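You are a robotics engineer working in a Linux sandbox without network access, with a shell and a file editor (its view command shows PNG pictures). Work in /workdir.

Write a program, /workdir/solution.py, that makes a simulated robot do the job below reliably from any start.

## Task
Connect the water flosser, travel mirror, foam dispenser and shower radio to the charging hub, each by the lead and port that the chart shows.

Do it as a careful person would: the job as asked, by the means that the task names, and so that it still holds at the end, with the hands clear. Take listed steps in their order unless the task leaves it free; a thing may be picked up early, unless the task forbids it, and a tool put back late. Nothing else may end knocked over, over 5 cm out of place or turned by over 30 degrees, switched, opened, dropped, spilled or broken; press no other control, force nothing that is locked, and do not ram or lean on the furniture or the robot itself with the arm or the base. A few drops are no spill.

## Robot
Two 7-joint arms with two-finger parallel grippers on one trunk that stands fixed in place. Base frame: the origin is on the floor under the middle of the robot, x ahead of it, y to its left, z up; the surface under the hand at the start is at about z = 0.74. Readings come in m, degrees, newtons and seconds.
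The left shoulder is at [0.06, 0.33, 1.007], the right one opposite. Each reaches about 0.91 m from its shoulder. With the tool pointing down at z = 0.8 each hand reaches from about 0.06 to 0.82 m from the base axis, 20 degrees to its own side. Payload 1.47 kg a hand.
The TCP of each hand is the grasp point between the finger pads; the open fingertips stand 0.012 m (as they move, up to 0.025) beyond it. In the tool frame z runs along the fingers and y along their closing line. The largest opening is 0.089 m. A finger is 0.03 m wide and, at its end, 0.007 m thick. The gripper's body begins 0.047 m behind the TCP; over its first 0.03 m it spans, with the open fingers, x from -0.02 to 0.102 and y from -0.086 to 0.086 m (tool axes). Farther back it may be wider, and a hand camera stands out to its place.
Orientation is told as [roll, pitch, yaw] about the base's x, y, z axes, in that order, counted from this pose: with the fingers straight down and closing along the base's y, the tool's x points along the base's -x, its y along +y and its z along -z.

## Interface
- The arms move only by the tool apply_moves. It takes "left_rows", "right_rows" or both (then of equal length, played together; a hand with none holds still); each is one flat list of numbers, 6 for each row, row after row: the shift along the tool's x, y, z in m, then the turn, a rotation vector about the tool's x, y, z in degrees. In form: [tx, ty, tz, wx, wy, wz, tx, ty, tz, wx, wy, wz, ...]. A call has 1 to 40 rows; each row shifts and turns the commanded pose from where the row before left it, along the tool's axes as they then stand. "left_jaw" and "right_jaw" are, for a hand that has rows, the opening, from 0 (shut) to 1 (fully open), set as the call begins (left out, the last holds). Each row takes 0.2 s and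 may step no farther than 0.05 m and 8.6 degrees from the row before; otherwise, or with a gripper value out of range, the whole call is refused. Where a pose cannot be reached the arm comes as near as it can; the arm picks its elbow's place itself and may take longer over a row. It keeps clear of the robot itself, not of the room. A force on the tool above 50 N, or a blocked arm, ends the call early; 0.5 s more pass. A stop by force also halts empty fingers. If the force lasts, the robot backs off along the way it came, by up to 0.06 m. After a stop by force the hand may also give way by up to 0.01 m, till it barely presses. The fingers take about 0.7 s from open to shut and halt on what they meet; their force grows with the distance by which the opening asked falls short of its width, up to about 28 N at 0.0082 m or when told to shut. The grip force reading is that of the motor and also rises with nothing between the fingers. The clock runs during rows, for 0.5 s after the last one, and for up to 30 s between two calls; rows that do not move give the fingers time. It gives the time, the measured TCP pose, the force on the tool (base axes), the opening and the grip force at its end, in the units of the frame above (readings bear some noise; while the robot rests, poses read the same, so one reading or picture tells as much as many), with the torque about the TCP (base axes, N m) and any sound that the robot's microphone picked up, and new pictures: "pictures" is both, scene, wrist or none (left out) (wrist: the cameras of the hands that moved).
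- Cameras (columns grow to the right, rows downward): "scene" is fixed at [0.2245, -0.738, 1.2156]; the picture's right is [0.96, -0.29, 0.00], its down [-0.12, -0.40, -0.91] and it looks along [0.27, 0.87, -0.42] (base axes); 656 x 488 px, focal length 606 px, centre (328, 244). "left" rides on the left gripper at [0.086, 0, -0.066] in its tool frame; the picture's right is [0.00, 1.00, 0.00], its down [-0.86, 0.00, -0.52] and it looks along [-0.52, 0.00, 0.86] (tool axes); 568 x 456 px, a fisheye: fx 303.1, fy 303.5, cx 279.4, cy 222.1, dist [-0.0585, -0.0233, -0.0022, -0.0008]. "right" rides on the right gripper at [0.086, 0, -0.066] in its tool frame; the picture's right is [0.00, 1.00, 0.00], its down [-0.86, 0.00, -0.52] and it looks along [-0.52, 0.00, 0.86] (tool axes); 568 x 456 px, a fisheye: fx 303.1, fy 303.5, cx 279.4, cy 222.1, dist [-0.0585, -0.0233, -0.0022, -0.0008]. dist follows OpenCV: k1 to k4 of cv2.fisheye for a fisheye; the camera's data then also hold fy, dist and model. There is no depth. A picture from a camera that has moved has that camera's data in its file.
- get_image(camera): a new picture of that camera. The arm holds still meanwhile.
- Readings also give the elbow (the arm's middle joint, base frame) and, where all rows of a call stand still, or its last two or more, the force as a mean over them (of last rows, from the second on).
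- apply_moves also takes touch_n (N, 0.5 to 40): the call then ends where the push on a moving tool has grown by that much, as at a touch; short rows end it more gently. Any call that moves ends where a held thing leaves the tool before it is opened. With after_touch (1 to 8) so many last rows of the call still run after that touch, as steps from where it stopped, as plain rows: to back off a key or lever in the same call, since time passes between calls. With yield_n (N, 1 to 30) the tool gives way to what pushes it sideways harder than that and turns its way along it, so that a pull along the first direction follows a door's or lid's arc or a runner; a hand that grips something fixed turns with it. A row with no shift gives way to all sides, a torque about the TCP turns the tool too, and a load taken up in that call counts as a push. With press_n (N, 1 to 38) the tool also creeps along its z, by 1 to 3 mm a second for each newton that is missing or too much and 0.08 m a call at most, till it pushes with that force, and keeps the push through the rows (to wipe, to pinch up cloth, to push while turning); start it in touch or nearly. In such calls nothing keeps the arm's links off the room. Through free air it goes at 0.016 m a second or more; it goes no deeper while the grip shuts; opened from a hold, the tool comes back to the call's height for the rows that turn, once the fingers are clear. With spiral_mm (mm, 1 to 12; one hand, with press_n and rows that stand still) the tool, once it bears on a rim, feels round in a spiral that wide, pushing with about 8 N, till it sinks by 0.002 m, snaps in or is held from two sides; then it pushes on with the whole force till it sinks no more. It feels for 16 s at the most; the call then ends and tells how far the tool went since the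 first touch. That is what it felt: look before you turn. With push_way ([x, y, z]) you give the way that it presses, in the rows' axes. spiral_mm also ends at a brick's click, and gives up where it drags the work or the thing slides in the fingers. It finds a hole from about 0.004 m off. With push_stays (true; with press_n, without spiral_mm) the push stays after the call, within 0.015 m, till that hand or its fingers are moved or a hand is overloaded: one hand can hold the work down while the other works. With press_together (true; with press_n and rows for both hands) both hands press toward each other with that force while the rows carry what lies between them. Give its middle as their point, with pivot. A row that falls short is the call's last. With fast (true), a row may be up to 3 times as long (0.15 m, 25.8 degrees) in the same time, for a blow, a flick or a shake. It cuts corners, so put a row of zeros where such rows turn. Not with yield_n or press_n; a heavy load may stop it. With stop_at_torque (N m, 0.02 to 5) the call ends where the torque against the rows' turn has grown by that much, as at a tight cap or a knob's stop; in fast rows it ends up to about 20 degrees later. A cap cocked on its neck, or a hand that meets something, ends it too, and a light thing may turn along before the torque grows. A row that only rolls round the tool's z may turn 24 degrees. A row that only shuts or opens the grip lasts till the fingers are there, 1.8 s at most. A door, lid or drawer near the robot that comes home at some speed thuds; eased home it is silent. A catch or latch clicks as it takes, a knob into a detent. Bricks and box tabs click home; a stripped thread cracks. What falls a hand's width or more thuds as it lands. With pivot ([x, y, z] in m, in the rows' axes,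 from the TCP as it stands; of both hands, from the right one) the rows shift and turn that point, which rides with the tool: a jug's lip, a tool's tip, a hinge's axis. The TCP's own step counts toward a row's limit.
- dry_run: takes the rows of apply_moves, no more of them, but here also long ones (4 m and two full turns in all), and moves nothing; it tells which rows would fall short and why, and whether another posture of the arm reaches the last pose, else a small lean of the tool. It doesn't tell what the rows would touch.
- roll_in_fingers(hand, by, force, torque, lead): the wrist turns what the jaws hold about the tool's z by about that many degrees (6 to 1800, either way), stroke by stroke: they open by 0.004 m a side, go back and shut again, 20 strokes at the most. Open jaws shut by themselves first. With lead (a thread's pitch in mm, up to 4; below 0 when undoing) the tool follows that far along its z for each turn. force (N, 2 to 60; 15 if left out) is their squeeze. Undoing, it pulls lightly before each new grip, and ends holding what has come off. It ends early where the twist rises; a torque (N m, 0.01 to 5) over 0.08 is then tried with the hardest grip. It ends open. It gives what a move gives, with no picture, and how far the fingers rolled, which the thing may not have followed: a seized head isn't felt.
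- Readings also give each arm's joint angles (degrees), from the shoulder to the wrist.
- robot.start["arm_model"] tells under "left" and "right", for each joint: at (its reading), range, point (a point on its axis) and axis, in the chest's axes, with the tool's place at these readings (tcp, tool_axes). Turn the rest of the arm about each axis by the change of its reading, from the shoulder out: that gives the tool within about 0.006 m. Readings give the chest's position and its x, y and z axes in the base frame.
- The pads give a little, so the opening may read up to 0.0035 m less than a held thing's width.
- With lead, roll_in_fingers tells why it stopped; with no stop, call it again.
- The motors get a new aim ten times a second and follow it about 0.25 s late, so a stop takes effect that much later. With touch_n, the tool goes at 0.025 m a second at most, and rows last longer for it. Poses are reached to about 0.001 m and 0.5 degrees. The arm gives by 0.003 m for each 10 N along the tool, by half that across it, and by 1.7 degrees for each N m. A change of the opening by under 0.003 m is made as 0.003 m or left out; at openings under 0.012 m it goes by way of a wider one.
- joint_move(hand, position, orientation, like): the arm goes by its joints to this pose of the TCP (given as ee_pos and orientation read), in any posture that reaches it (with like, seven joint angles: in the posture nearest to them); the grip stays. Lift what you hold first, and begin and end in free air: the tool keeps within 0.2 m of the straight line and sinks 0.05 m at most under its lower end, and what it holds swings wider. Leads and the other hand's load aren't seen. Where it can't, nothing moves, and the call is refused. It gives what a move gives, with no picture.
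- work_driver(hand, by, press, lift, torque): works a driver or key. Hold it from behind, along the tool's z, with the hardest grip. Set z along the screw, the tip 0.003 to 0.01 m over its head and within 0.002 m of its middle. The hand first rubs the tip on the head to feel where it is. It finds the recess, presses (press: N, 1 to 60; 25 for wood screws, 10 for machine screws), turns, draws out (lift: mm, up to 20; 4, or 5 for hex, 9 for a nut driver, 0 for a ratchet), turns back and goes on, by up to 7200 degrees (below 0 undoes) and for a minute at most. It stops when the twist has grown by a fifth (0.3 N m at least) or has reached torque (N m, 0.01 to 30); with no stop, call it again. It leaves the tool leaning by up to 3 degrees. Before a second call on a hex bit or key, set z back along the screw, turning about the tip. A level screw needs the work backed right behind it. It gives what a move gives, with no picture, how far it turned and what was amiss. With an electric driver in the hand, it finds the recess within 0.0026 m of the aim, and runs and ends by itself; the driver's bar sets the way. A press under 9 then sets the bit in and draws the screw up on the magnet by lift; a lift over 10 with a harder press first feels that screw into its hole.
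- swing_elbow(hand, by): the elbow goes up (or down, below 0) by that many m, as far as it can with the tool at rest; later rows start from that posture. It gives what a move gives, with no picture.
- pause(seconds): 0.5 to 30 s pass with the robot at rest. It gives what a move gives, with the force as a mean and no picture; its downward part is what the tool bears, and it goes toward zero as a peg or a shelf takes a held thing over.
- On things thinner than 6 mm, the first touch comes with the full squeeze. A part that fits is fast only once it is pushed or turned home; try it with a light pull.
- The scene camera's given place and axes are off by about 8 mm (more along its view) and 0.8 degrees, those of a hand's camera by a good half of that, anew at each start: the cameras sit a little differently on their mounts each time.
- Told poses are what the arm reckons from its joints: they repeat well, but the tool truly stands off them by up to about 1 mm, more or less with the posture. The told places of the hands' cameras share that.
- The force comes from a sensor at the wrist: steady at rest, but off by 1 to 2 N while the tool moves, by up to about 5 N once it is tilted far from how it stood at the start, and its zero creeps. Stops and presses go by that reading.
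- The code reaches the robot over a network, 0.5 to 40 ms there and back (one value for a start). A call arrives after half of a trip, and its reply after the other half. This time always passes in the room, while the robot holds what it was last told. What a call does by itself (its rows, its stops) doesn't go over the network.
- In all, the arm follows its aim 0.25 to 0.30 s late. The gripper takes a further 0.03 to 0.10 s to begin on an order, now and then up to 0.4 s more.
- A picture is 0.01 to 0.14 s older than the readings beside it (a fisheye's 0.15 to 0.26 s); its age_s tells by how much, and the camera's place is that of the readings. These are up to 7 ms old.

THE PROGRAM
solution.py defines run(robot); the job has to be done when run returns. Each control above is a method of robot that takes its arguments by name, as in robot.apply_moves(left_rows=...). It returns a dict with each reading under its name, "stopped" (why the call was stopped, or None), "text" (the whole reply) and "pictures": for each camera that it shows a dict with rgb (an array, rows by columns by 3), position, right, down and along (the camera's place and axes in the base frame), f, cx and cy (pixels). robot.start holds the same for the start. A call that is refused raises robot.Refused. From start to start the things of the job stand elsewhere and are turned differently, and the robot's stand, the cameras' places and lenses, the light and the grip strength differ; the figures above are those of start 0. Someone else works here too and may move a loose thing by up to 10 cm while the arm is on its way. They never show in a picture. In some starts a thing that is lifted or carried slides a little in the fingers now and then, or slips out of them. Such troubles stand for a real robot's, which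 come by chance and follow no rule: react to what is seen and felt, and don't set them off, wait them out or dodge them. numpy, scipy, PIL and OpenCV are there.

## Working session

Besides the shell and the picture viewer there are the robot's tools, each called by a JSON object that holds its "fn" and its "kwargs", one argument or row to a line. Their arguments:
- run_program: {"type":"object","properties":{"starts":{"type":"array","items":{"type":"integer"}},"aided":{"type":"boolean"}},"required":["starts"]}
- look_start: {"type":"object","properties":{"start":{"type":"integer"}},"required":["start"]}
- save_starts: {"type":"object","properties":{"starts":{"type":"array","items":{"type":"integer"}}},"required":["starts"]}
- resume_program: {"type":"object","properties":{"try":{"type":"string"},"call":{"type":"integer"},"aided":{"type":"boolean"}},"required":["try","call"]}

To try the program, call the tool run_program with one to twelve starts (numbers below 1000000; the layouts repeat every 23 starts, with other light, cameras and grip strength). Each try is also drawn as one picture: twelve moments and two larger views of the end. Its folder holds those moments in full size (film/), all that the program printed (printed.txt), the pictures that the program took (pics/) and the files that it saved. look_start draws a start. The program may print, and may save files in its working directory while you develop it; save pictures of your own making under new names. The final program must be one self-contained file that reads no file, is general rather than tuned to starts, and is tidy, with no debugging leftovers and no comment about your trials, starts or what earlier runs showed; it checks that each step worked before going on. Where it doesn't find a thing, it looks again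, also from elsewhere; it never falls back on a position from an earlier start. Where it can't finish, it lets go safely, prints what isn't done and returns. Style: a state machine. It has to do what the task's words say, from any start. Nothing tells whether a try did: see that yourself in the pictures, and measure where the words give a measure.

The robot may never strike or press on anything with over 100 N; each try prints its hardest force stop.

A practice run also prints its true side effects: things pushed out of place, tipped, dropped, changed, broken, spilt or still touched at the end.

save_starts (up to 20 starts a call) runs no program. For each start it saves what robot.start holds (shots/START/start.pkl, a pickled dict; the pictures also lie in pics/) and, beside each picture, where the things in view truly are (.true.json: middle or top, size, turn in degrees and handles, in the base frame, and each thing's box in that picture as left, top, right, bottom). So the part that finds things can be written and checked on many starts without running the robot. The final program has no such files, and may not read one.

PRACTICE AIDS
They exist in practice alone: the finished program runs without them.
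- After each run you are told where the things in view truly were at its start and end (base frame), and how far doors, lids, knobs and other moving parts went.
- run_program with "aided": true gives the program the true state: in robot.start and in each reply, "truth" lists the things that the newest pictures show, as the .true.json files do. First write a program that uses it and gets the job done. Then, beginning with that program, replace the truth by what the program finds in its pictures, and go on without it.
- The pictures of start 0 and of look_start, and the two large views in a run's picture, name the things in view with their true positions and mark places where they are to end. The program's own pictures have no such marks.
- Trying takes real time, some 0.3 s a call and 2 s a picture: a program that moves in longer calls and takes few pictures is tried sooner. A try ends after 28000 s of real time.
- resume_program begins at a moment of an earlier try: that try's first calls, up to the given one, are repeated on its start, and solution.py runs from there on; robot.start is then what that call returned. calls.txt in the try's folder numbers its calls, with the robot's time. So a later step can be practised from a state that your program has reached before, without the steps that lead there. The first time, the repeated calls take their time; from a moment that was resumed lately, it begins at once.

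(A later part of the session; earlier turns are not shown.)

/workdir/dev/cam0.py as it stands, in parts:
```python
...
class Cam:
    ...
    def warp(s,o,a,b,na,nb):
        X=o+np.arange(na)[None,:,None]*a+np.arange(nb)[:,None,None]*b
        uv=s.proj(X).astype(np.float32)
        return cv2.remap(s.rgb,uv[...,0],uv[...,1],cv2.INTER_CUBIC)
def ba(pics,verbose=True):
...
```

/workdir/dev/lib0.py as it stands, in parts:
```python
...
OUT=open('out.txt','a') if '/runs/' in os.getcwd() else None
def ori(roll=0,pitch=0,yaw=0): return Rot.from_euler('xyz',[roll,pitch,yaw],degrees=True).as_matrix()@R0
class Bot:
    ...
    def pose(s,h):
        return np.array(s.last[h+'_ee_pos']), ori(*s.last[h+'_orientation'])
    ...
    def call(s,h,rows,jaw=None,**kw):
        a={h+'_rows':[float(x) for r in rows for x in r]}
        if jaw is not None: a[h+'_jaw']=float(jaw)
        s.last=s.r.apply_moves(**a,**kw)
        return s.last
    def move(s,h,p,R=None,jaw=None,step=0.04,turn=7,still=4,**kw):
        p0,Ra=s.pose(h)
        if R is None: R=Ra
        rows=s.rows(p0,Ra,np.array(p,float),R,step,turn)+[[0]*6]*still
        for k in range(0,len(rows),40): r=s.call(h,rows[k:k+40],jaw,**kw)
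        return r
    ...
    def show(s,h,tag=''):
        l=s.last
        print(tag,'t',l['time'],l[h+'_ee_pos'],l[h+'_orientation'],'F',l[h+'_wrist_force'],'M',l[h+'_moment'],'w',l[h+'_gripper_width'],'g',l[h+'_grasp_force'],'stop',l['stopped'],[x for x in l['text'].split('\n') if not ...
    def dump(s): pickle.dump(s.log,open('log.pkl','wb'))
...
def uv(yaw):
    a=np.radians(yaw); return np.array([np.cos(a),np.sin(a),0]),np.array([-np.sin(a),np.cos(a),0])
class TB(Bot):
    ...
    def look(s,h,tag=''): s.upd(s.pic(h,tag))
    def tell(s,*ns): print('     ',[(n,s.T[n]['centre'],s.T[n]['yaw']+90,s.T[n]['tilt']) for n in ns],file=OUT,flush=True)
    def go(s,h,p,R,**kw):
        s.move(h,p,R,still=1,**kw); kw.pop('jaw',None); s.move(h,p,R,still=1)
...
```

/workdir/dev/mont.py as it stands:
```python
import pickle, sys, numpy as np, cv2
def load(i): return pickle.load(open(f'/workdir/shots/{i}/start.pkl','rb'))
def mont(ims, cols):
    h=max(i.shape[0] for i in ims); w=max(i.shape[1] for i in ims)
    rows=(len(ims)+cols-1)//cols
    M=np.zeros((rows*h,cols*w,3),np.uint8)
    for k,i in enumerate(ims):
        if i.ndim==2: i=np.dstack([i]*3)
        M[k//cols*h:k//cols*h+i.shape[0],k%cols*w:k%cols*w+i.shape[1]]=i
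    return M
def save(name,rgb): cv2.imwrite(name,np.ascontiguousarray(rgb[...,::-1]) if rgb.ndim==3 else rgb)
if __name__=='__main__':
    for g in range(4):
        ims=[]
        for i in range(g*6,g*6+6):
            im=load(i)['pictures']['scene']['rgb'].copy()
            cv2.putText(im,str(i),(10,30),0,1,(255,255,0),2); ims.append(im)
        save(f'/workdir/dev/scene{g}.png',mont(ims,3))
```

{"fn": "run_program", "kwargs": {
  "starts": [0],
  "aided": true
}}

```text
start 0: the program ran to its end; ended at 185 s after 145 calls; force stops 0; side effects: none; picture: runs/007_start0/film.png
truly, at the start (base frame, m): blue lead middle [0.424, 0.164, 0.744]; blue flat plug middle [0.527, 0.121, 0.745], turned -98.0 degrees; blue round plug middle [0.542, 0.224, 0.746], turned -98.0 degrees; red lead middle [0.379, 0.311, 0.743]; red flat plug middle [0.471, 0.227, 0.745], turned -108.0 degrees; red round plug middle [0.503, 0.326, 0.746], turned -108.0 degrees; green lead middle [0.448, -0.125, 0.744]; green flat plug middle [0.519, -0.023, 0.745], turned -60.0 degrees; green round plug middle [0.572, -0.113, 0.746], turned -60.0 degrees; orange lead middle [0.392, -0.192, 0.743]; orange flat plug middle [0.515, -0.179, 0.745], turned -110.0 degrees; orange round plug middle [0.482, -0.279, 0.746], turned -109.0 degrees; foam dispenser middle [0.667, -0.106, 0.815], turned -87.0 degrees; shower radio middle [0.655, -0.229, 0.798], turned -101.0 degrees; charging hub middle [0.645, 0.043, 0.763], turned -94.0 degrees; travel mirror middle [0.669, 0.225, 0.835], turned -90.0 degrees
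truly, at the end (base frame, m): blue lead middle [0.424, 0.164, 0.744]; blue flat plug middle [0.527, 0.121, 0.745], turned -98.0 degrees; blue round plug middle [0.542, 0.224, 0.746], turned -98.0 degrees; red lead middle [0.379, 0.311, 0.743]; red flat plug middle [0.471, 0.227, 0.745], turned -108.0 degrees; red round plug middle [0.503, 0.326, 0.746], turned -108.0 degrees; green lead middle [0.487, -0.072, 0.748]; green flat plug middle [0.592, -0.009, 0.745], turned -78.0 degrees; green round plug middle [0.605, -0.105, 0.768], turned -90.0 degrees; orange lead middle [0.403, -0.173, 0.744]; orange flat plug middle [0.536, -0.131, 0.746], turned -101.0 degrees; orange round plug middle [0.482, -0.278, 0.746], turned -111.0 degrees; foam dispenser middle [0.67, -0.105, 0.815], turned -90.0 degrees; shower radio middle [0.655, -0.229, 0.798], turned -101.0 degrees; charging hub middle [0.67, 0.042, 0.763], turned -90.0 degrees; travel mirror middle [0.669, 0.225, 0.835], turned -90.0 degrees
```

```bash
cd /workdir; cat runs/007*/out.txt | sed 's/stop None \[\]//; s/green //; s/charging //; s/foam //' | cut -c1-260
```

```text
push t 10.5 [0.5946, 0.0483, 0.7872] [-0.2, -14.3, 0.1] F [-13.5, -3.3, 5.3] M [-0.11, 0.18, -0.1] w 0.0 g 22.3 
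      [('hub', [0.666, 0.042, 0.763], -3.0, 0)]
face 0.6156
down t 19.4 [0.5104, -0.028, 0.7689] [-0.2, -14.7, 30.0] F [0.0, 0.3, -0.2] M [-0.03, 0.0, 0.0] w 0.0288 g 0.1 
grip t 21.0 [0.5103, -0.028, 0.769] [-0.2, -14.7, 30.0] F [0.0, 0.2, -0.1] M [-0.02, 0.0, -0.01] w 0.0169 g 28.1 
      [('flat plug', [0.519, -0.023, 0.745], 30.0, 90)]
      [('flat plug', [0.519, -0.023, 0.768], 30.0, 90)]
front 0.003 0 t 25.5 [0.5749, -0.0039, 0.7923] [0.1, -14.7, -3.4] F [0.0, 0.3, -0.3] M [-0.06, 0.0, -0.02] w 0.0169 g 28.1 
  4N t 28.1 [0.5827, -0.0049, 0.7923] [0.1, -14.6, -3.3] F [-3.0, 0.6, 0.4] M [-0.08, 0.03, 0.0] w 0.0169 g 27.9 
      [('flat plug', [0.593, -0.006, 0.768], -3.0, 90), ('hub', [0.668, 0.042, 0.763], -1.0, 0)]
front 0.002 0 t 30.8 [0.5756, -0.0051, 0.7916] [0.0, -15.1, -3.3] F [0.1, 0.3, -0.1] M [-0.05, 0.02, -0.01] w 0.0169 g 27.7 
  4N t 33.4 [0.5847, -0.0054, 0.792] [0.0, -15.0, -3.2] F [-2.7, 0.6, -0.4] M [-0.03, 0.01, 0.02] w 0.0169 g 28.6 
      [('flat plug', [0.595, -0.006, 0.767], -3.0, 90), ('hub', [0.669, 0.042, 0.763], -1.0, 0)]
front 0.001 0 t 36.1 [0.5748, -0.007, 0.7917] [0.0, -15.0, -3.2] F [0.1, 0.1, -0.2] M [-0.03, 0.01, 0.0] w 0.0169 g 28.2 
  4N t 38.7 [0.5859, -0.0067, 0.7912] [0.0, -14.7, -3.1] F [-3.3, 0.5, 0.5] M [-0.06, 0.04, 0.01] w 0.0169 g 27.4 
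      [('flat plug', [0.596, -0.007, 0.767], -3.0, 90), ('hub', [0.67, 0.042, 0.763], 0.0, 0)]
front -0.002 0 t 41.5 [0.5751, -0.0096, 0.7922] [-0.2, -15.2, -2.5] F [0.0, 0.1, -0.3] M [-0.03, 0.0, 0.0] w 0.0169 g 27.7 
  4N t 44.0 [0.5876, -0.0101, 0.7921] [-0.3, -15.1, -2.6] F [-4.2, -1.1, 1.3] M [-0.07, 0.05, -0.05] w 0.0169 g 27.7 
      [('flat plug', [0.598, -0.011, 0.768], -3.0, 90), ('hub', [0.67, 0.042, 0.763], 0.0, 0)]
front 0 0.003 t 46.8 [0.5754, -0.007, 0.7942] [-0.2, -14.6, -2.6] F [0.0, 0.3, -0.1] M [-0.04, 0.01, 0.0] w 0.0169 g 28.0 
  4N t 49.4 [0.5861, -0.0069, 0.7932] [-0.2, -14.2, -2.5] F [-4.7, -0.1, 1.1] M [-0.04, 0.09, 0.0] w 0.0169 g 27.5 
      [('flat plug', [0.596, -0.007, 0.769], -2.0, 89), ('hub', [0.67, 0.042, 0.763], 0.0, 0)]
front 0 0.002 t 52.1 [0.5761, -0.0076, 0.794] [-0.3, -14.9, -3.1] F [-0.1, 0.2, -0.2] M [-0.05, -0.01, -0.01] w 0.0169 g 27.9 
  4N t 54.7 [0.586, -0.0073, 0.793] [-0.4, -14.5, -2.8] F [-4.7, -0.1, 1.0] M [-0.03, 0.1, 0.01] w 0.0169 g 27.7 
      [('flat plug', [0.596, -0.008, 0.769], -3.0, 90), ('hub', [0.67, 0.042, 0.763], 0.0, 0)]
front 0 -0.002 t 57.5 [0.5745, -0.0068, 0.7901] [-0.2, -14.5, -2.9] F [0.2, 0.1, -0.4] M [-0.02, 0.01, 0.0] w 0.0169 g 27.6 
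  4N t 60.0 [0.5863, -0.0073, 0.7893] [-0.3, -14.2, -2.7] F [-5.0, -0.2, 0.7] M [-0.01, 0.09, 0.02] w 0.0169 g 28.0 
      [('flat plug', [0.596, -0.008, 0.765], -3.0, 89), ('hub', [0.67, 0.042, 0.763], 0.0, 0)]
front 0 -0.001 t 63.1 [0.5752, -0.0073, 0.7908] [-0.3, -14.9, -3.2] F [-0.3, -0.1, -0.1] M [-0.01, -0.04, 0.0] w 0.0169 g 28.0 
  4N t 65.7 [0.5859, -0.007, 0.7899] [-0.3, -14.6, -3.1] F [-4.8, 0.1, 0.6] M [-0.03, 0.06, 0.01] w 0.0169 g 28.7 
      [('flat plug', [0.596, -0.008, 0.765], -3.0, 90), ('hub', [0.67, 0.042, 0.763], 0.0, 0)]
front 0 0 t 68.4 [0.5749, -0.0073, 0.792] [-0.1, -15.1, -2.7] F [-0.2, -0.1, -0.3] M [0.0, -0.03, 0.01] w 0.0169 g 27.7 
  4N t 71.0 [0.5862, -0.0069, 0.7918] [-0.2, -14.7, -2.5] F [-4.8, 0.2, 0.7] M [-0.04, 0.06, 0.02] w 0.0169 g 27.9 
      [('flat plug', [0.596, -0.008, 0.767], -2.0, 90), ('hub', [0.67, 0.042, 0.763], 0.0, 0)]
in0 t 74.9 [0.5758, -0.0068, 0.7914] [-0.3, -15.2, -3.0] F [-0.1, 0.0, -0.2] M [-0.02, -0.01, 0.01] w 0.0169 g 28.2 
in1 t 76.1 [0.5779, -0.0073, 0.7911] [-0.3, -15.2, -3.0] F [-0.2, -0.1, -0.2] M [-0.01, -0.04, 0.0] w 0.0169 g 27.8 
in2 t 77.3 [0.5791, -0.0065, 0.7912] [-0.3, -15.2, -3.0] F [0.1, 0.2, -0.2] M [-0.04, 0.01, 0.0] w 0.0169 g 27.9 
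in3 t 78.5 [0.5801, -0.0068, 0.7912] [-0.3, -15.2, -3.0] F [0.1, 0.1, -0.1] M [-0.02, 0.02, 0.0] w 0.0169 g 28.3 
in4 t 79.6 [0.5821, -0.0076, 0.7912] [-0.3, -15.2, -3.0] F [0.0, 0.1, -0.1] M [-0.02, -0.01, 0.01] w 0.0169 g 28.3 
in5 t 80.8 [0.5835, -0.0069, 0.7912] [-0.3, -15.2, -3.0] F [-0.2, 0.2, -0.3] M [-0.04, -0.03, 0.0] w 0.0169 g 27.5 
in6 t 82.0 [0.5846, -0.0072, 0.791] [-0.3, -15.2, -3.0] F [-0.2, 0.2, -0.3] M [-0.04, -0.03, 0.0] w 0.0169 g 27.5 
in7 t 83.2 [0.5857, -0.0074, 0.791] [-0.3, -15.1, -2.9] F [-1.9, 0.5, -0.5] M [-0.03, 0.0, 0.02] w 0.0169 g 27.5 
in8 t 84.4 [0.5858, -0.0071, 0.7908] [-0.4, -15.0, -2.9] F [-5.1, -0.5, 1.2] M [-0.05, 0.09, -0.01] w 0.0169 g 27.5 
in9 t 85.5 [0.586, -0.0067, 0.7902] [-0.5, -14.8, -2.9] F [-6.6, -0.4, 1.2] M [-0.05, 0.09, 0.0] w 0.0169 g 27.5 
in10 t 86.7 [0.5861, -0.0066, 0.7902] [-0.5, -14.6, -2.8] F [-9.9, -0.8, 1.8] M [-0.08, 0.14, -0.01] w 0.0169 g 27.2 
in11 t 87.9 [0.5862, -0.0065, 0.79] [-0.6, -14.5, -2.8] F [-11.7, -1.2, 2.2] M [-0.07, 0.16, -0.01] w 0.0169 g 27.9 
in12 t 89.1 [0.5862, -0.0063, 0.7898] [-0.6, -14.4, -2.7] F [-13.5, -1.4, 2.6] M [-0.09, 0.18, -0.02] w 0.0169 g 27.6 
in13 t 90.3 [0.5863, -0.006, 0.7896] [-0.6, -14.3, -2.7] F [-17.1, -1.9, 3.6] M [-0.09, 0.22, -0.02] w 0.0169 g 27.9 
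      [('flat plug', [0.596, -0.007, 0.765], -3.0, 90), ('hub', [0.67, 0.042, 0.763], 0.0, 0)]
open t 92.3 [0.5867, -0.0063, 0.7894] [-0.6, -14.2, -2.7] F [-0.2, 0.2, -0.1] M [-0.03, -0.03, 0.0] w 0.0259 g 0.0 
lift t 94.1 [0.5838, -0.0071, 0.8405] [0.3, -15.8, -3.4] F [0.0, 0.2, 0.0] M [-0.03, 0.0, -0.01] w 0.0259 g 0.1 
      [('flat plug', [0.593, -0.008, 0.745], 21.0, 90), ('hub', [0.67, 0.042, 0.763], 0.0, 0)]
push t 101.1 [0.6001, -0.1057, 0.7872] [-0.1, -14.3, 0.5] F [-11.7, 0.2, 3.6] M [-0.01, 0.16, -0.01] w 0.0 g 21.9 
      [('dispenser', [0.669, -0.106, 0.815], 0.0, 0)]
face 0.6211
down t 109.9 [0.5653, -0.1197, 0.7685] [0.0, -15.0, 36.9] F [0.2, 0.2, -0.2] M [-0.02, 0.01, 0.0] w 0.0288 g 0.1 
grip t 111.7 [0.5653, -0.1197, 0.7686] [0.0, -15.0, 36.9] F [0.3, 0.0, 0.3] M [0.0, -0.01, -0.01] w 0.013 g 28.3 
      [('round plug', [0.573, -0.113, 0.746], 37.0, 90)]
      [('round plug', [0.573, -0.113, 0.769], 37.0, 90)]
front 0.003 0 t 116.3 [0.5811, -0.1038, 0.791] [0.0, -14.9, 0.1] F [-0.1, 0.2, -0.5] M [-0.03, -0.03, -0.01] w 0.0133 g 27.6 
  4N t 118.9 [0.5868, -0.1033, 0.79] [0.0, -14.7, 0.2] F [-4.1, -0.7, 0.9] M [-0.01, 0.03, -0.01] w 0.0133 g 28.6 
      [('round plug', [0.596, -0.103, 0.767], 0.0, 90), ('dispenser', [0.67, -0.106, 0.815], 0.0, 0)]
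front 0.002 0 t 121.6 [0.5815, -0.1045, 0.7901] [0.0, -14.8, 0.1] F [-0.4, 0.3, -0.3] M [-0.06, -0.05, -0.01] w 0.013 g 27.9 
  4N t 124.2 [0.5882, -0.1051, 0.7908] [-0.2, -14.8, -0.1] F [-4.5, -2.6, 3.0] M [-0.11, -0.05, -0.1] w 0.013 g 27.4 
      [('round plug', [0.598, -0.105, 0.768], 0.0, 90), ('dispenser', [0.67, -0.106, 0.815], 0.0, 0)]
front 0.001 0 t 127.0 [0.5808, -0.1047, 0.7902] [-0.3, -15.3, 0.0] F [0.0, 0.2, -0.2] M [-0.04, -0.02, 0.0] w 0.013 g 28.0 
  4N t 129.6 [0.5876, -0.1052, 0.7906] [-0.4, -15.3, -0.2] F [-3.7, -1.6, 2.9] M [-0.09, -0.06, -0.07] w 0.013 g 28.4 
      [('round plug', [0.598, -0.105, 0.768], 0.0, 90), ('dispenser', [0.67, -0.106, 0.815], 0.0, 0)]
front -0.002 0 t 132.3 [0.5816, -0.1078, 0.7896] [0.3, -14.9, 0.2] F [-0.1, 0.3, -0.4] M [-0.05, -0.04, -0.01] w 0.013 g 28.0 
  4N t 134.9 [0.5879, -0.1065, 0.7906] [0.3, -14.9, 0.4] F [-4.4, 1.3, 2.6] M [-0.03, -0.05, 0.02] w 0.013 g 28.3 
      [('round plug', [0.598, -0.106, 0.768], 1.0, 90), ('dispenser', [0.67, -0.106, 0.815], 0.0, 0)]
front 0 0.003 t 137.6 [0.5811, -0.1063, 0.7926] [-0.3, -15.2, -0.1] F [0.0, 0.0, -0.3] M [0.0, -0.02, 0.0] w 0.013 g 27.5 
  4N t 140.2 [0.588, -0.1056, 0.7912] [-0.4, -14.8, 0.0] F [-3.8, -0.3, -2.1] M [-0.04, 0.11, -0.02] w 0.013 g 27.8 
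      [('round plug', [0.598, -0.106, 0.768], 0.0, 90), ('dispenser', [0.67, -0.106, 0.815], 0.0, 0)]
front 0 0.002 t 143.0 [0.5811, -0.1062, 0.7922] [0.1, -14.9, 0.4] F [-0.2, 0.3, -0.2] M [-0.04, -0.04, 0.0] w 0.013 g 27.6 
  4N t 145.5 [0.5882, -0.1058, 0.7913] [0.1, -14.6, 0.4] F [-3.5, -0.5, -0.4] M [-0.08, 0.06, -0.05] w 0.013 g 28.2 
      [('round plug', [0.598, -0.106, 0.768], 0.0, 89), ('dispenser', [0.67, -0.106, 0.815], 0.0, 0)]
front 0 -0.002 t 148.3 [0.5806, -0.1058, 0.7886] [0.1, -14.8, -0.1] F [0.0, 0.2, -0.3] M [-0.03, -0.03, 0.0] w 0.013 g 28.2 
  4N t 150.9 [0.587, -0.1058, 0.7887] [0.1, -14.6, 0.0] F [-4.9, -0.2, 1.5] M [-0.06, 0.0, -0.02] w 0.013 g 27.6 
      [('round plug', [0.597, -0.106, 0.766], 0.0, 89), ('dispenser', [0.67, -0.106, 0.815], 0.0, 0)]
front 0 -0.001 t 153.6 [0.5807, -0.1061, 0.79] [0.0, -15.1, 0.0] F [0.0, 0.4, -0.3] M [-0.06, -0.03, -0.01] w 0.013 g 28.1 
  4N t 156.2 [0.5879, -0.1058, 0.7908] [-0.1, -15.1, 0.0] F [-3.0, 0.0, 2.7] M [-0.05, -0.06, -0.02] w 0.013 g 28.0 
      [('round plug', [0.598, -0.106, 0.768], 0.0, 90), ('dispenser', [0.67, -0.106, 0.815], 0.0, 0)]
front 0 0 t 158.9 [0.5808, -0.1057, 0.7906] [0.1, -14.6, 0.0] F [0.0, 0.3, 0.0] M [-0.04, -0.01, -0.01] w 0.013 g 28.0 
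  4N t 161.5 [0.5879, -0.1057, 0.791] [0.0, -14.5, -0.1] F [-4.0, -0.9, 1.4] M [-0.07, -0.03, -0.04] w 0.013 g 27.8 
      [('round plug', [0.597, -0.106, 0.768], 0.0, 90), ('dispenser', [0.67, -0.106, 0.815], 0.0, 0)]
in0 t 165.5 [0.5824, -0.1065, 0.7905] [-0.1, -15.0, 0.0] F [-0.1, 0.3, 0.0] M [-0.05, -0.02, -0.02] w 0.013 g 27.9 
in1 t 166.6 [0.5836, -0.1058, 0.7906] [-0.1, -15.0, 0.0] F [0.1, 0.3, -0.1] M [-0.04, 0.0, -0.01] w 0.013 g 27.8 
in2 t 167.8 [0.5856, -0.1064, 0.7903] [-0.1, -15.0, 0.0] F [-0.1, 0.2, 0.0] M [-0.04, -0.01, -0.01] w 0.013 g 27.5 
in3 t 169.0 [0.5868, -0.1056, 0.7909] [-0.1, -15.0, 0.0] F [-1.0, 0.4, 1.1] M [-0.05, -0.02, -0.01] w 0.013 g 28.5 
in4 t 170.2 [0.5875, -0.1057, 0.7904] [-0.1, -15.0, 0.0] F [-3.4, 0.1, 2.8] M [-0.02, -0.06, -0.01] w 0.013 g 27.8 
in5 t 171.4 [0.5879, -0.1057, 0.7905] [-0.1, -15.0, 0.0] F [-4.3, 0.0, 3.3] M [-0.05, -0.04, -0.02] w 0.013 g 27.8 
in6 t 172.5 [0.5888, -0.1057, 0.7908] [-0.1, -14.9, 0.1] F [-6.5, -0.4, 4.2] M [-0.04, -0.02, -0.03] w 0.013 g 28.5 
in7 t 173.7 [0.5899, -0.1057, 0.7909] [-0.1, -14.9, 0.1] F [-7.3, -0.4, 4.1] M [-0.08, -0.01, -0.04] w 0.013 g 28.7 
in8 t 174.9 [0.5902, -0.1056, 0.7909] [-0.2, -14.8, 0.0] F [-10.0, -1.7, 5.4] M [-0.1, -0.01, -0.08] w 0.013 g 28.0 
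in9 t 176.1 [0.5907, -0.1054, 0.7909] [-0.3, -14.7, 0.0] F [-12.3, -2.1, 6.4] M [-0.11, 0.04, -0.09] w 0.013 g 28.1 
in10 t 177.3 [0.5911, -0.1054, 0.7909] [-0.3, -14.6, 0.1] F [-14.1, -2.3, 7.0] M [-0.09, 0.05, -0.09] w 0.013 g 27.8 
in11 t 178.4 [0.5916, -0.1054, 0.791] [-0.3, -14.5, 0.1] F [-15.9, -2.2, 7.6] M [-0.13, 0.06, -0.1] w 0.013 g 27.6 
in12 t 179.6 [0.5921, -0.1054, 0.7911] [-0.4, -14.4, 0.0] F [-18.2, -3.4, 9.1] M [-0.16, 0.09, -0.15] w 0.013 g 28.0 
in13 t 180.8 [0.5952, -0.1053, 0.7911] [-0.3, -14.5, 0.1] F [-15.2, -2.8, 8.0] M [-0.1, 0.08, -0.1] w 0.013 g 27.9 stop None ['heard: snap']
      [('round plug', [0.605, -0.105, 0.768], 0.0, 90), ('dispenser', [0.67, -0.105, 0.815], 0.0, 0)]
open t 182.8 [0.5952, -0.1054, 0.7912] [-0.3, -14.5, 0.0] F [0.0, 0.3, 0.1] M [-0.05, 0.0, -0.02] w 0.0259 g 0.1 
lift t 184.7 [0.5907, -0.1066, 0.8393] [0.2, -15.4, 0.0] F [0.3, 0.3, -0.1] M [-0.05, 0.03, -0.02] w 0.0259 g 0.0 
      [('round plug', [0.605, -0.105, 0.768], 0.0, 90), ('dispenser', [0.67, -0.105, 0.815], 0.0, 0)]
```

```bash
cd /workdir
cd dev; cat > f3.py <<'EOF'
from cam0 import *
from mont import *
ims=[]
for run,h in [('005_start0','right'),('005_start0','left'),('005_start5','right')]:
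  L=pickle.load(open(f'/workdir/runs/{run}/log.pkl','rb')); D=pickle.load(open(f'/workdir/runs/{run}/ba.pkl','rb'))
  J=[(r,l) for t,c,r,l in L if t=='jaw' and c==h]
  for k in (0,2):
    r,l=J[k]; w=l[h+'_gripper_width']
    C=Cam(r['pictures'][h],D[h]); p=np.array(l[h+'_ee_pos']); R=ori(*l[h+'_orientation'])
    print(run,h,w,((Cam(r['pictures'][h]).p-p)@R).round(4),(R.T@Cam(r['pictures'][h]).R).round(4).tolist())
    s=0.00015
    for mode in (0,1):
        if mode==0: im=C.warp(p+R@[0.015,-w/2-0.025,0.035],R@[0,s,0],R@[0,0,-s],300,450)
        else: im=C.warp(p+R@[0.0225,-w/2,0.035],R@[-s,0,0],R@[0,0,-s],300,450)
        im=(255*(im/255.)**0.5).astype(np.uint8)
        for z in range(-30,36,5): cv2.line(im,(0,int((35-z)/.15)),(300 if z==0 else 10,int((35-z)/.15)),(255,0,0),1)
        for y in range(-25,21,5):
            x=int((y+(25 if mode==0 else 22.5))/.15); cv2.line(im,(x,0),(x,450 if y==0 else 10),(255,0,0),1)
        ims.append(im)
save('b.png',mont(ims,6))
EOF
python3 f3.py
```

```text
005_start0 right 0.0889 [ 0.0861 -0.0003 -0.0663] [[0.0008, -0.8564, -0.5164], [1.0, 0.0009, 0.0001], [0.0004, -0.5163, 0.8564]]
005_start0 right 0.036 [ 0.0861 -0.0003 -0.0663] [[0.0008, -0.8564, -0.5164], [1.0, 0.0009, 0.0001], [0.0004, -0.5163, 0.8564]]
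005_start0 left 0.0889 [ 0.0858 -0.0001 -0.0657] [[0.0018, -0.8565, -0.5162], [1.0, 0.0014, 0.0011], [-0.0002, -0.5162, 0.8565]]
005_start0 left 0.036 [ 0.0858 -0.0001 -0.0657] [[0.0018, -0.8565, -0.5162], [1.0, 0.0014, 0.0011], [-0.0003, -0.5162, 0.8565]]
005_start5 right 0.0887 [ 0.0857 -0.0004 -0.0662] [[0.0003, -0.8553, -0.5181], [1.0, 0.0005, -0.0002], [0.0004, -0.5181, 0.8553]]
005_start5 right 0.036 [ 0.0857 -0.0004 -0.0662] [[0.0003, -0.8553, -0.5181], [1.0, 0.0005, -0.0002], [0.0004, -0.5181, 0.8553]]
```

View /workdir/dev/b.png

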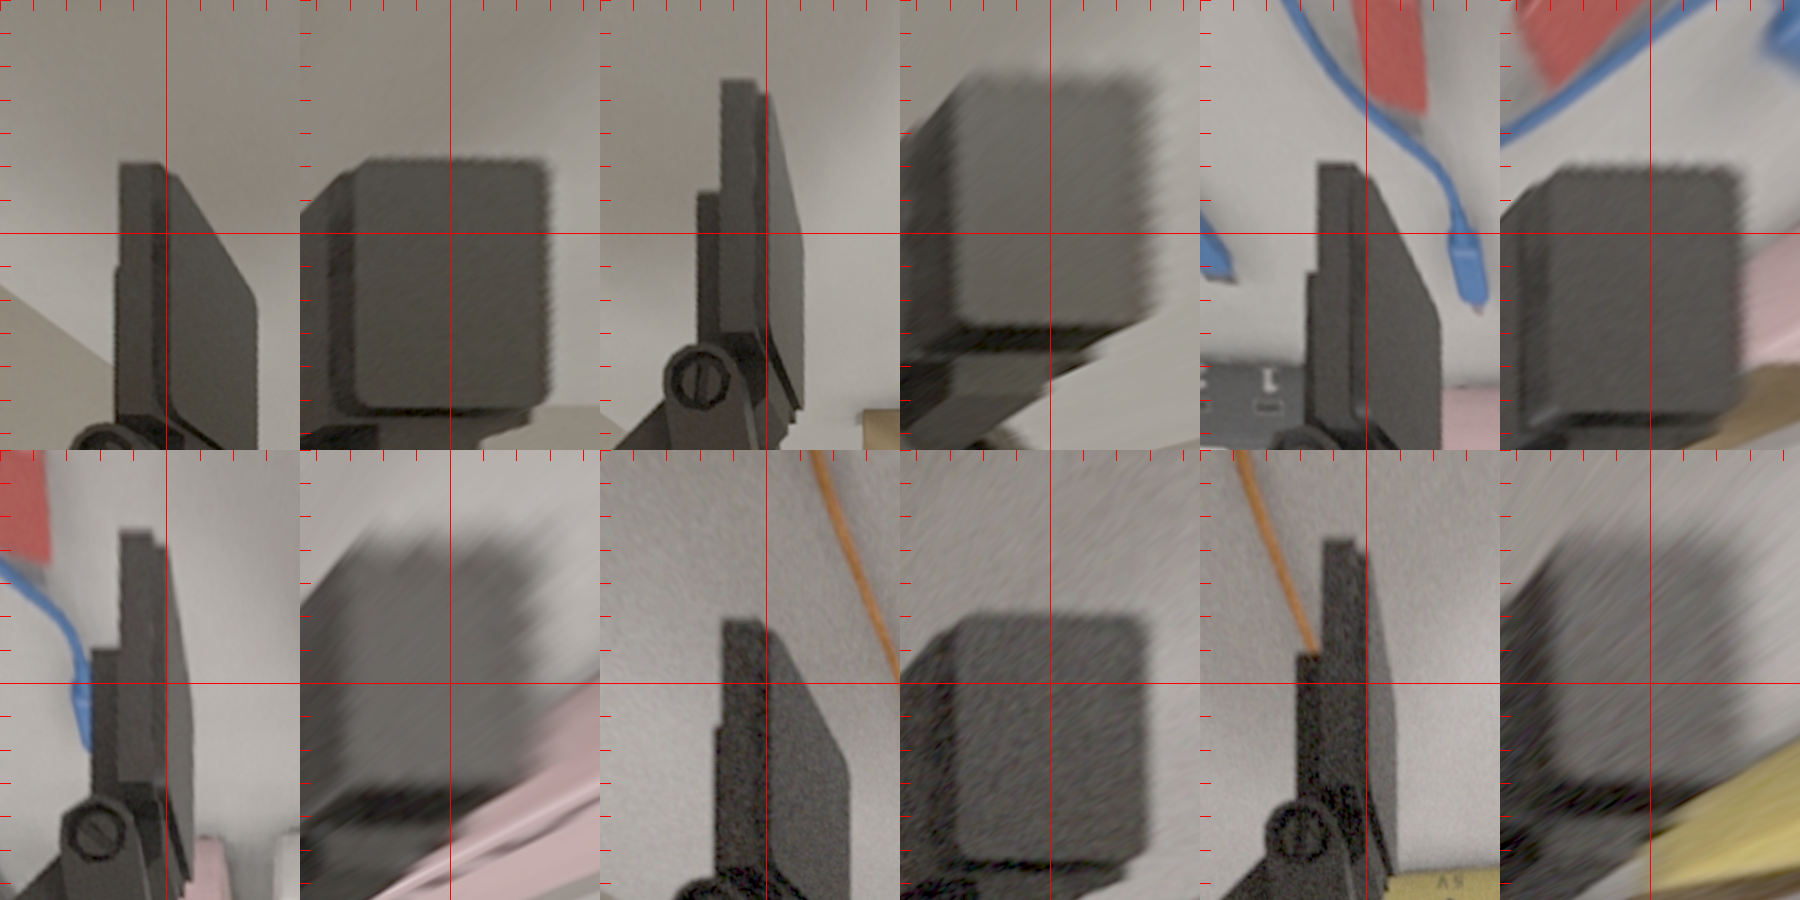

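```bash
cd /workdir; cat dev/lib0.py > solution.py; cat >> solution.py <<'EOF'
import time
CH=[('green','foam dispenser',4),('red','travel mirror',1),('orange','shower radio',3),('blue','water flosser',2)]
SG={'left':1,'right':-1}; OT={'left':'right','right':'left'}; X=np.array([1.,0,0])
def run(robot):
    t0=time.time()
    b=TB(robot)
    try: job(b)
    finally:
        print('real',time.time()-t0,file=OUT,flush=True); b.dump()
def job(b):
    cur=[None]
    def park(h):
        p,R=b.pose(h)
        if p[2]<0.9: b.move(h,[p[0]-0.03,p[1],0.92],R,still=0)
        b.move(h,[0.33,SG[h]*0.45,1.05],ori(0,-10,0),still=0)
    def use(h):
        if cur[0]!=h: park(OT[h])
        cur[0]=h
    for h in SG:
        b.move(h,[0.36,SG[h]*0.45,1.10],ori(0,-45,0)); b.look(h,'cal')
        b.call(h,[[0]*6]*4,jaw=0.4); b.look(h,'cal')
    for h in SG:
        b.move(h,[0.46,SG[h]*0.17,1.0],ori(0,0,0),jaw=1); b.look(h,'ov0')
    hub=b.T['charging hub']['centre']
    h='left' if hub[1]>0 else 'right'; use(h)
    b.move(h,[hub[0]-0.15,hub[1]+0.0,1.0],ori(0,-45,0)); b.look(h,'chart')
    b.move(h,[hub[0]-0.15,hub[1]+0.0,1.0],ori(0,-20,0)); b.look(h,'row')
    def face(n):
        t=b.T[n]; u,v=uv(t['yaw']+90); f=np.array(t['centre'])-0.05*u; f[2]=0.768; return f,t['yaw']+90
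    order=['charging hub']+(['travel mirror','water flosser','foam dispenser','shower radio'] if h=='left' else ['foam dispenser','shower radio','travel mirror','water flosser'])
    R=ori(0,-15,0)
    for n in order:
        f,yaw=face(n)
        if n!='charging hub': h='left' if n in('travel mirror','water flosser') else 'right'
        use(h)
        b.move(h,f-0.065*X+0.075*Z,R,jaw=0.6); b.look(h,'face '+n); b.tell(n); f,yaw=face(n)
        b.move(h,f-0.036*X+0.017*Z,R,still=0)
        b.call(h,[[0]*6]*15,press_n=20,push_way=[float(x) for x in R.T@X]); b.show(h,'push')
        p,_=b.pose(h); b.move(h,p-0.02*X,R,still=0); b.move(h,p-0.045*X+0.058*Z,R); b.look(h,'face '+n); b.tell(n)
    for col,dev,port in CH:
        for kind in ('flat','round'):
            n=f'{col} {kind} plug'; tgt='charging hub' if kind=='flat' else dev
            off=(2.5-port)*0.036 if kind=='flat' else 0
            for attempt in range(2):
                f,yaw=face(tgt); c=np.array(b.T[n]['centre'])
                d={h:max(np.hypot(q[0]-0.06,q[1]-SG[h]*0.33) for q in (c,f+[0,off,0])) for h in SG}
                h=min(d,key=d.get); use(h); print('==',n,h,file=OUT)
                b.move(h,[f[0]-0.17,c[1],0.93],ori(0,0,0),jaw=0.33); b.look(h,'ov')
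                t=b.T[n]; u,v=uv(t['yaw']+90); c=np.array(t['centre']); g=c-0.010*u; g[2]=0.769; R=ori(0,-15,t['yaw']+90)
                b.move(h,g+0.07*Z,R); b.look(h,'near '+n); b.tell(n)
                t=b.T[n]; u,v=uv(t['yaw']+90); c=np.array(t['centre']); g=c-0.010*u; g[2]=0.769; R=ori(0,-15,t['yaw']+90)
                b.move(h,g+0.015*Z,R,still=1); b.move(h,g+0.005*Z,R,still=0)
                b.move(h,g-0.005*Z,R,touch_n=3,step=0.001,still=0); b.last['stopped']=b.last['stopped'] and 'touch'; b.last['text']=''; b.show(h,'down')
                b.call(h,[list(R.T@Z*0.0008)+[0,0,0]]); b.call(h,[[0]*6]*3,jaw=0); b.show(h,'grip'); b.look(h,'grip '+n); b.tell(n)
                p,R=b.pose(h); zg=p[2]; b.move(h,p+0.045*Z,R); b.look(h,'lift '+n); b.tell(n)
                f,yaw=face(tgt); u,v=uv(yaw); q=f+off*v; q[2]=zg+0.028-(0.005 if kind=='flat' else 0.006); R=ori(0,-15,yaw)
                b.move(h,q-0.06*u+0.022*Z,R,step=0.025); b.show(h,'carried'); b.look(h,'carried '+n); b.tell(n)
                if b.last[h+'_gripper_width']<0.008:
                    b.move(h,q-0.07*u+0.08*Z,R,jaw=0.33); b.look(h,'lost'); continue
                b.go(h,q-0.038*u,R,step=0.02); b.show(h,'front'); b.look(h,'front '+n); b.tell(n,tgt)
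                b.call(h,[[0]*6]*5,press_n=30,spiral_mm=4,push_way=[float(x) for x in R.T@u]); b.show(h,'press'); b.look(h,'pressed '+n); b.tell(n,tgt)
                b.call(h,[[0]*6]*2,jaw=0.29 if kind=='flat' else 0.25); p,_=b.pose(h)
                b.move(h,p+0.02*Z-0.003*u,R,still=0); b.move(h,p+0.06*Z-0.02*u,R); b.look(h,'done '+n); b.tell(n)
                if b.T[n]['centre'][2]>0.76: break
    park(h)
EOF
sed -i 's/def tell(s,\*ns): print(.*$/def tell(s,*ns): print("     ",[(n[:12],s.T[n]["centre"],s.T[n]["yaw"]+90,s.T[n]["tilt"]) for n in ns],file=OUT,flush=True)/' solution.py
```

```text
(no output)
```

{"fn": "run_program", "kwargs": {
  "starts": [1,3],
  "aided": true
}}

```text
start 1: the program ran to its end; ended at 372 s after 250 calls; force stops 0; side effects: none; picture: runs/008_start1/film.png
truly, at the start (base frame, m): blue lead middle [0.537, 0.079, 0.743]; blue flat plug middle [0.661, 0.066, 0.745], turned -71.0 degrees; blue round plug middle [0.627, 0.165, 0.746], turned -71.0 degrees; red lead middle [0.523, 0.258, 0.743]; red flat plug middle [0.646, 0.282, 0.745], turned -54.0 degrees; red round plug middle [0.585, 0.367, 0.746], turned -54.0 degrees; green lead middle [0.517, -0.08, 0.743]; green flat plug middle [0.614, -0.003, 0.745], turned -80.0 degrees; green round plug middle [0.64, -0.104, 0.746], turned -76.0 degrees; orange lead middle [0.446, -0.087, 0.742]; orange flat plug middle [0.565, -0.051, 0.745], turned -99.0 degrees; orange round plug middle [0.551, -0.154, 0.746], turned -98.0 degrees; foam dispenser middle [0.765, -0.127, 0.815], turned -94.0 degrees; shower radio middle [0.749, -0.265, 0.798], turned -96.0 degrees; charging hub middle [0.767, 0.054, 0.763], turned -90.0 degrees
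truly, at the end (base frame, m): blue lead middle [0.614, 0.209, 0.759]; blue flat plug middle [0.705, 0.072, 0.768], turned -91.0 degrees; blue round plug middle [0.705, 0.346, 0.769], turned -90.0 degrees; red lead middle [0.593, 0.163, 0.754]; red flat plug middle [0.705, 0.107, 0.768], turned -90.0 degrees; red round plug middle [0.705, 0.212, 0.769], turned -90.0 degrees; green lead middle [0.592, -0.065, 0.753]; green flat plug middle [0.701, -0.001, 0.767], turned -88.0 degrees; green round plug middle [0.705, -0.125, 0.768], turned -90.0 degrees; orange lead middle [0.617, -0.119, 0.76]; orange flat plug middle [0.7, 0.033, 0.769], turned -82.0 degrees; orange round plug middle [0.705, -0.263, 0.769], turned -91.0 degrees

start 3: the program ran to its end; ended at 354 s after 262 calls; force stops 0; side effects: none; picture: runs/008_start3/film.png
truly, at the start (base frame, m): blue lead middle [0.382, 0.149, 0.743]; blue flat plug middle [0.452, 0.046, 0.745], turned -121.0 degrees; blue round plug middle [0.506, 0.134, 0.746], turned -121.0 degrees; red lead middle [0.431, 0.412, 0.743]; red flat plug middle [0.51, 0.316, 0.745], turned -116.0 degrees; red round plug middle [0.555, 0.409, 0.746], turned -116.0 degrees; green lead middle [0.425, -0.075, 0.743]; green flat plug middle [0.538, -0.022, 0.745], turned -90.0 degrees; green round plug middle [0.539, -0.127, 0.746], turned -90.0 degrees; orange lead middle [0.346, -0.128, 0.743]; orange flat plug middle [0.456, -0.07, 0.745], turned -87.0 degrees; orange round plug middle [0.462, -0.174, 0.746], turned -87.0 degrees; travel mirror middle [0.65, 0.216, 0.835], turned -92.0 degrees; water flosser middle [0.655, 0.351, 0.835], turned -82.0 degrees; charging hub middle [0.669, 0.05, 0.763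], turned -90.0 degrees; foam dispenser middle [0.667, -0.093, 0.815], turned -92.0 degrees
truly, at the end (base frame, m): blue lead middle [0.507, 0.163, 0.749]; blue flat plug middle [0.605, 0.068, 0.768], turned -91.0 degrees; blue round plug middle [0.615, 0.282, 0.746], turned -60.0 degrees; red lead middle [0.492, 0.158, 0.752]; red flat plug middle [0.605, 0.104, 0.768], turned -91.0 degrees; red round plug middle [0.601, 0.22, 0.767], turned -90.0 degrees; green lead middle [0.493, -0.051, 0.753]; green flat plug middle [0.605, -0.004, 0.768], turned -90.0 degrees; green round plug middle [0.605, -0.092, 0.768], turned -90.0 degrees; orange lead middle [0.512, -0.113, 0.759]; orange flat plug middle [0.6, 0.03, 0.768], turned -84.0 degrees; orange round plug middle [0.605, -0.25, 0.769], turned -90.0 degrees; water flosser middle [0.67, 0.351, 0.835], turned -90.0 degrees
```

```bash
cd /workdir; cat runs/008_start1/out.txt | sed 's/stop None \[\]//; s/ M \[[^]]*\]//' | cut -c1-330 | head -62; tail -1 runs/008_start1/out.txt
```

```text
      [('charging hub', [0.767, 0.054, 0.763], 0.0, 0)]
push t 31.2 [0.7007, 0.0475, 0.7826] [0.0, -13.5, -0.3] F [-20.7, 1.0, 2.8] w 0.0536 g 0.4 
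      [('charging hub', [0.77, 0.054, 0.763], 0.0, 0)]
      [('travel mirro', [0.763, 0.212, 0.835], -2.0, 0)]
push t 41.0 [0.7001, 0.212, 0.7841] [0.3, -14.1, -0.1] F [-19.8, 1.5, 6.7] w 0.054 g 2.7 
      [('travel mirro', [0.77, 0.212, 0.835], 0.0, 0)]
      [('water flosse', [0.745, 0.347, 0.835], 7.0, 0)]
push t 50.5 [0.7003, 0.3407, 0.7849] [0.0, -14.2, 0.1] F [-19.7, 1.1, 7.5] w 0.054 g 2.7 
      [('water flosse', [0.77, 0.346, 0.835], 0.0, 0)]
      [('foam dispens', [0.765, -0.127, 0.815], -4.0, 0)]
push t 67.3 [0.7007, -0.1213, 0.7813] [-0.1, -13.8, 0.0] F [-21.7, -1.8, 6.5] w 0.054 g 8.0 
      [('foam dispens', [0.77, -0.126, 0.815], 0.0, 0)]
      [('shower radio', [0.749, -0.265, 0.798], -6.0, 0)]
push t 77.6 [0.6997, -0.2594, 0.7835] [0.0, -14.1, 0.1] F [-20.4, -0.5, 6.1] w 0.0484 g 1.8 
      [('shower radio', [0.77, -0.264, 0.798], 0.0, 0)]
== green flat plug left
      [('green flat p', [0.614, -0.003, 0.745], 10.0, 90)]
down t 95.7 [0.6039, -0.0051, 0.7682] [0.2, -14.7, 9.6] F [-0.3, 0.2, 0.6] w 0.0288 g 0.1 stop touch ['']
grip t 97.9 [0.6041, -0.0051, 0.7692] [0.2, -14.8, 9.6] F [-0.3, -0.1, 0.2] w 0.0172 g 27.8 
      [('green flat p', [0.614, -0.003, 0.745], 9.0, 90)]
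      [('green flat p', [0.614, -0.003, 0.789], 9.0, 90)]
carried t 101.8 [0.6596, 0.0002, 0.8152] [-0.1, -15.2, 0.2] F [-0.3, -0.1, 0.1] w 0.0168 g 27.8 
      [('green flat p', [0.67, 0.0, 0.791], 0.0, 90)]
front t 104.0 [0.6825, 0.0003, 0.7922] [0.3, -14.8, -0.4] F [-0.3, -0.1, 0.2] w 0.0168 g 27.8 
      [('green flat p', [0.693, 0.001, 0.768], 0.0, 90), ('charging hub', [0.77, 0.054, 0.763], 0.0, 0)]
press t 121.5 [0.691, -0.0011, 0.7923] [-2.2, -14.4, 0.1] F [-6.9, -3.0, 0.6] w 0.0172 g 27.6 stop None ['the left tool went since the first touch: [0.002, -0.0008, -0.0002]']
      [('green flat p', [0.701, -0.002, 0.768], -1.0, 90), ('charging hub', [0.77, 0.052, 0.763], 0.0, 0)]
      [('green flat p', [0.701, -0.002, 0.768], -1.0, 90)]
== green round plug right
      [('green round ', [0.64, -0.104, 0.746], 14.0, 90)]
down t 142.9 [0.6298, -0.1067, 0.7679] [-0.1, -15.1, 14.0] F [-0.4, 0.1, 0.3] w 0.0292 g 0.0 stop touch ['']
grip t 145.1 [0.6294, -0.1066, 0.7692] [-0.1, -15.1, 14.0] F [0.0, 0.2, 0.1] w 0.0128 g 27.2 
      [('green round ', [0.64, -0.103, 0.746], 14.0, 90)]
      [('green round ', [0.641, -0.103, 0.79], 14.0, 90)]
carried t 148.8 [0.6599, -0.1257, 0.8134] [0.0, -15.0, 0.1] F [-0.2, 0.1, -0.3] w 0.0128 g 28.1 
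      [('green round ', [0.671, -0.125, 0.79], 0.0, 90)]
front t 151.1 [0.6826, -0.1257, 0.7915] [0.0, -15.0, 0.1] F [-0.4, 0.3, -0.2] w 0.0128 g 28.0 
      [('green round ', [0.693, -0.125, 0.768], 0.0, 90), ('foam dispens', [0.77, -0.126, 0.815], 0.0, 0)]
press t 155.0 [0.6967, -0.1253, 0.7926] [-1.3, -10.7, 0.3] F [-3.6, -1.0, 2.0] w 0.0128 g 27.7 stop stopped in row 5 (right hand): it sank and bears again, or is held from two sides; the commanded pose is now the measured one ['the right tool went since the first touch: [0.0079, 0.0005, 0.0011]', 'heard: snap', 'stopped in row 5
      [('green round ', [0.705, -0.125, 0.769], 0.0, 87), ('foam dispens', [0.77, -0.125, 0.815], 0.0, 0)]
      [('green round ', [0.705, -0.125, 0.769], 0.0, 87)]
== red flat plug left
      [('red flat plu', [0.646, 0.282, 0.745], 36.0, 90)]
down t 174.9 [0.6378, 0.2764, 0.7678] [0.1, -14.9, 36.3] F [-0.1, 0.0, 0.6] w 0.0288 g 0.1 stop touch ['']
grip t 177.3 [0.6379, 0.2765, 0.769] [0.1, -14.9, 36.3] F [-0.3, 0.0, 0.4] w 0.0172 g 27.4 
      [('red flat plu', [0.645, 0.282, 0.745], 36.0, 90)]
      [('red flat plu', [0.645, 0.282, 0.789], 36.0, 90)]
carried t 182.0 [0.6604, 0.1065, 0.8141] [-0.4, -15.2, 0.3] F [-0.3, 0.0, 0.2] w 0.0172 g 27.9 
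      [('red flat plu', [0.67, 0.106, 0.79], 0.0, 90)]
front t 184.2 [0.682, 0.1059, 0.7922] [-0.1, -14.8, 0.1] F [-0.2, -0.1, 0.2] w 0.0172 g 27.9 
      [('red flat plu', [0.692, 0.106, 0.768], 0.0, 90), ('charging hub', [0.77, 0.052, 0.763], 0.0, 0)]
press t 188.6 [0.6988, 0.1055, 0.7939] [1.3, -8.7, -0.3] F [-1.7, 0.3, 0.3] w 0.0172 g 27.9 stop stopped in row 5 (left hand): it sank and bears again, or is held from two sides; the commanded pose is now the measured one ['the left tool went since the first touch: [0.0078, -0.0005, 0.0014]', 'heard: snap', 'stopped in row 5 (le
      [('red flat plu', [0.705, 0.106, 0.769], 0.0, 86), ('charging hub', [0.77, 0.052, 0.763], 0.0, 0)]
      [('red flat plu', [0.705, 0.106, 0.769], 0.0, 87)]
== red round plug left
      [('red round pl', [0.588, 0.364, 0.746], 59.0, 90)]
down t 203.1 [0.5819, 0.3555, 0.768] [0.0, -15.0, 58.8] F [-0.1, 0.1, 0.6] w 0.0288 g 0.0 stop touch ['']
grip t 205.7 [0.582, 0.3556, 0.7692] [0.0, -15.0, 59.3] F [-0.3, -0.1, 0.2] w 0.0128 g 27.7 
      [('red round pl', [0.587, 0.364, 0.746], 59.0, 90)]
      [('red round pl', [0.587, 0.364, 0.79], 59.0, 90)]
carried t 210.8 [0.6589, 0.212, 0.8131] [-0.1, -15.1, -0.2] F [-0.5, 0.0, 0.0] w 0.0132 g 27.9 
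      [('red round pl', [0.669, 0.212, 0.79], 0.0, 90)]
real 496.6745779514313
```

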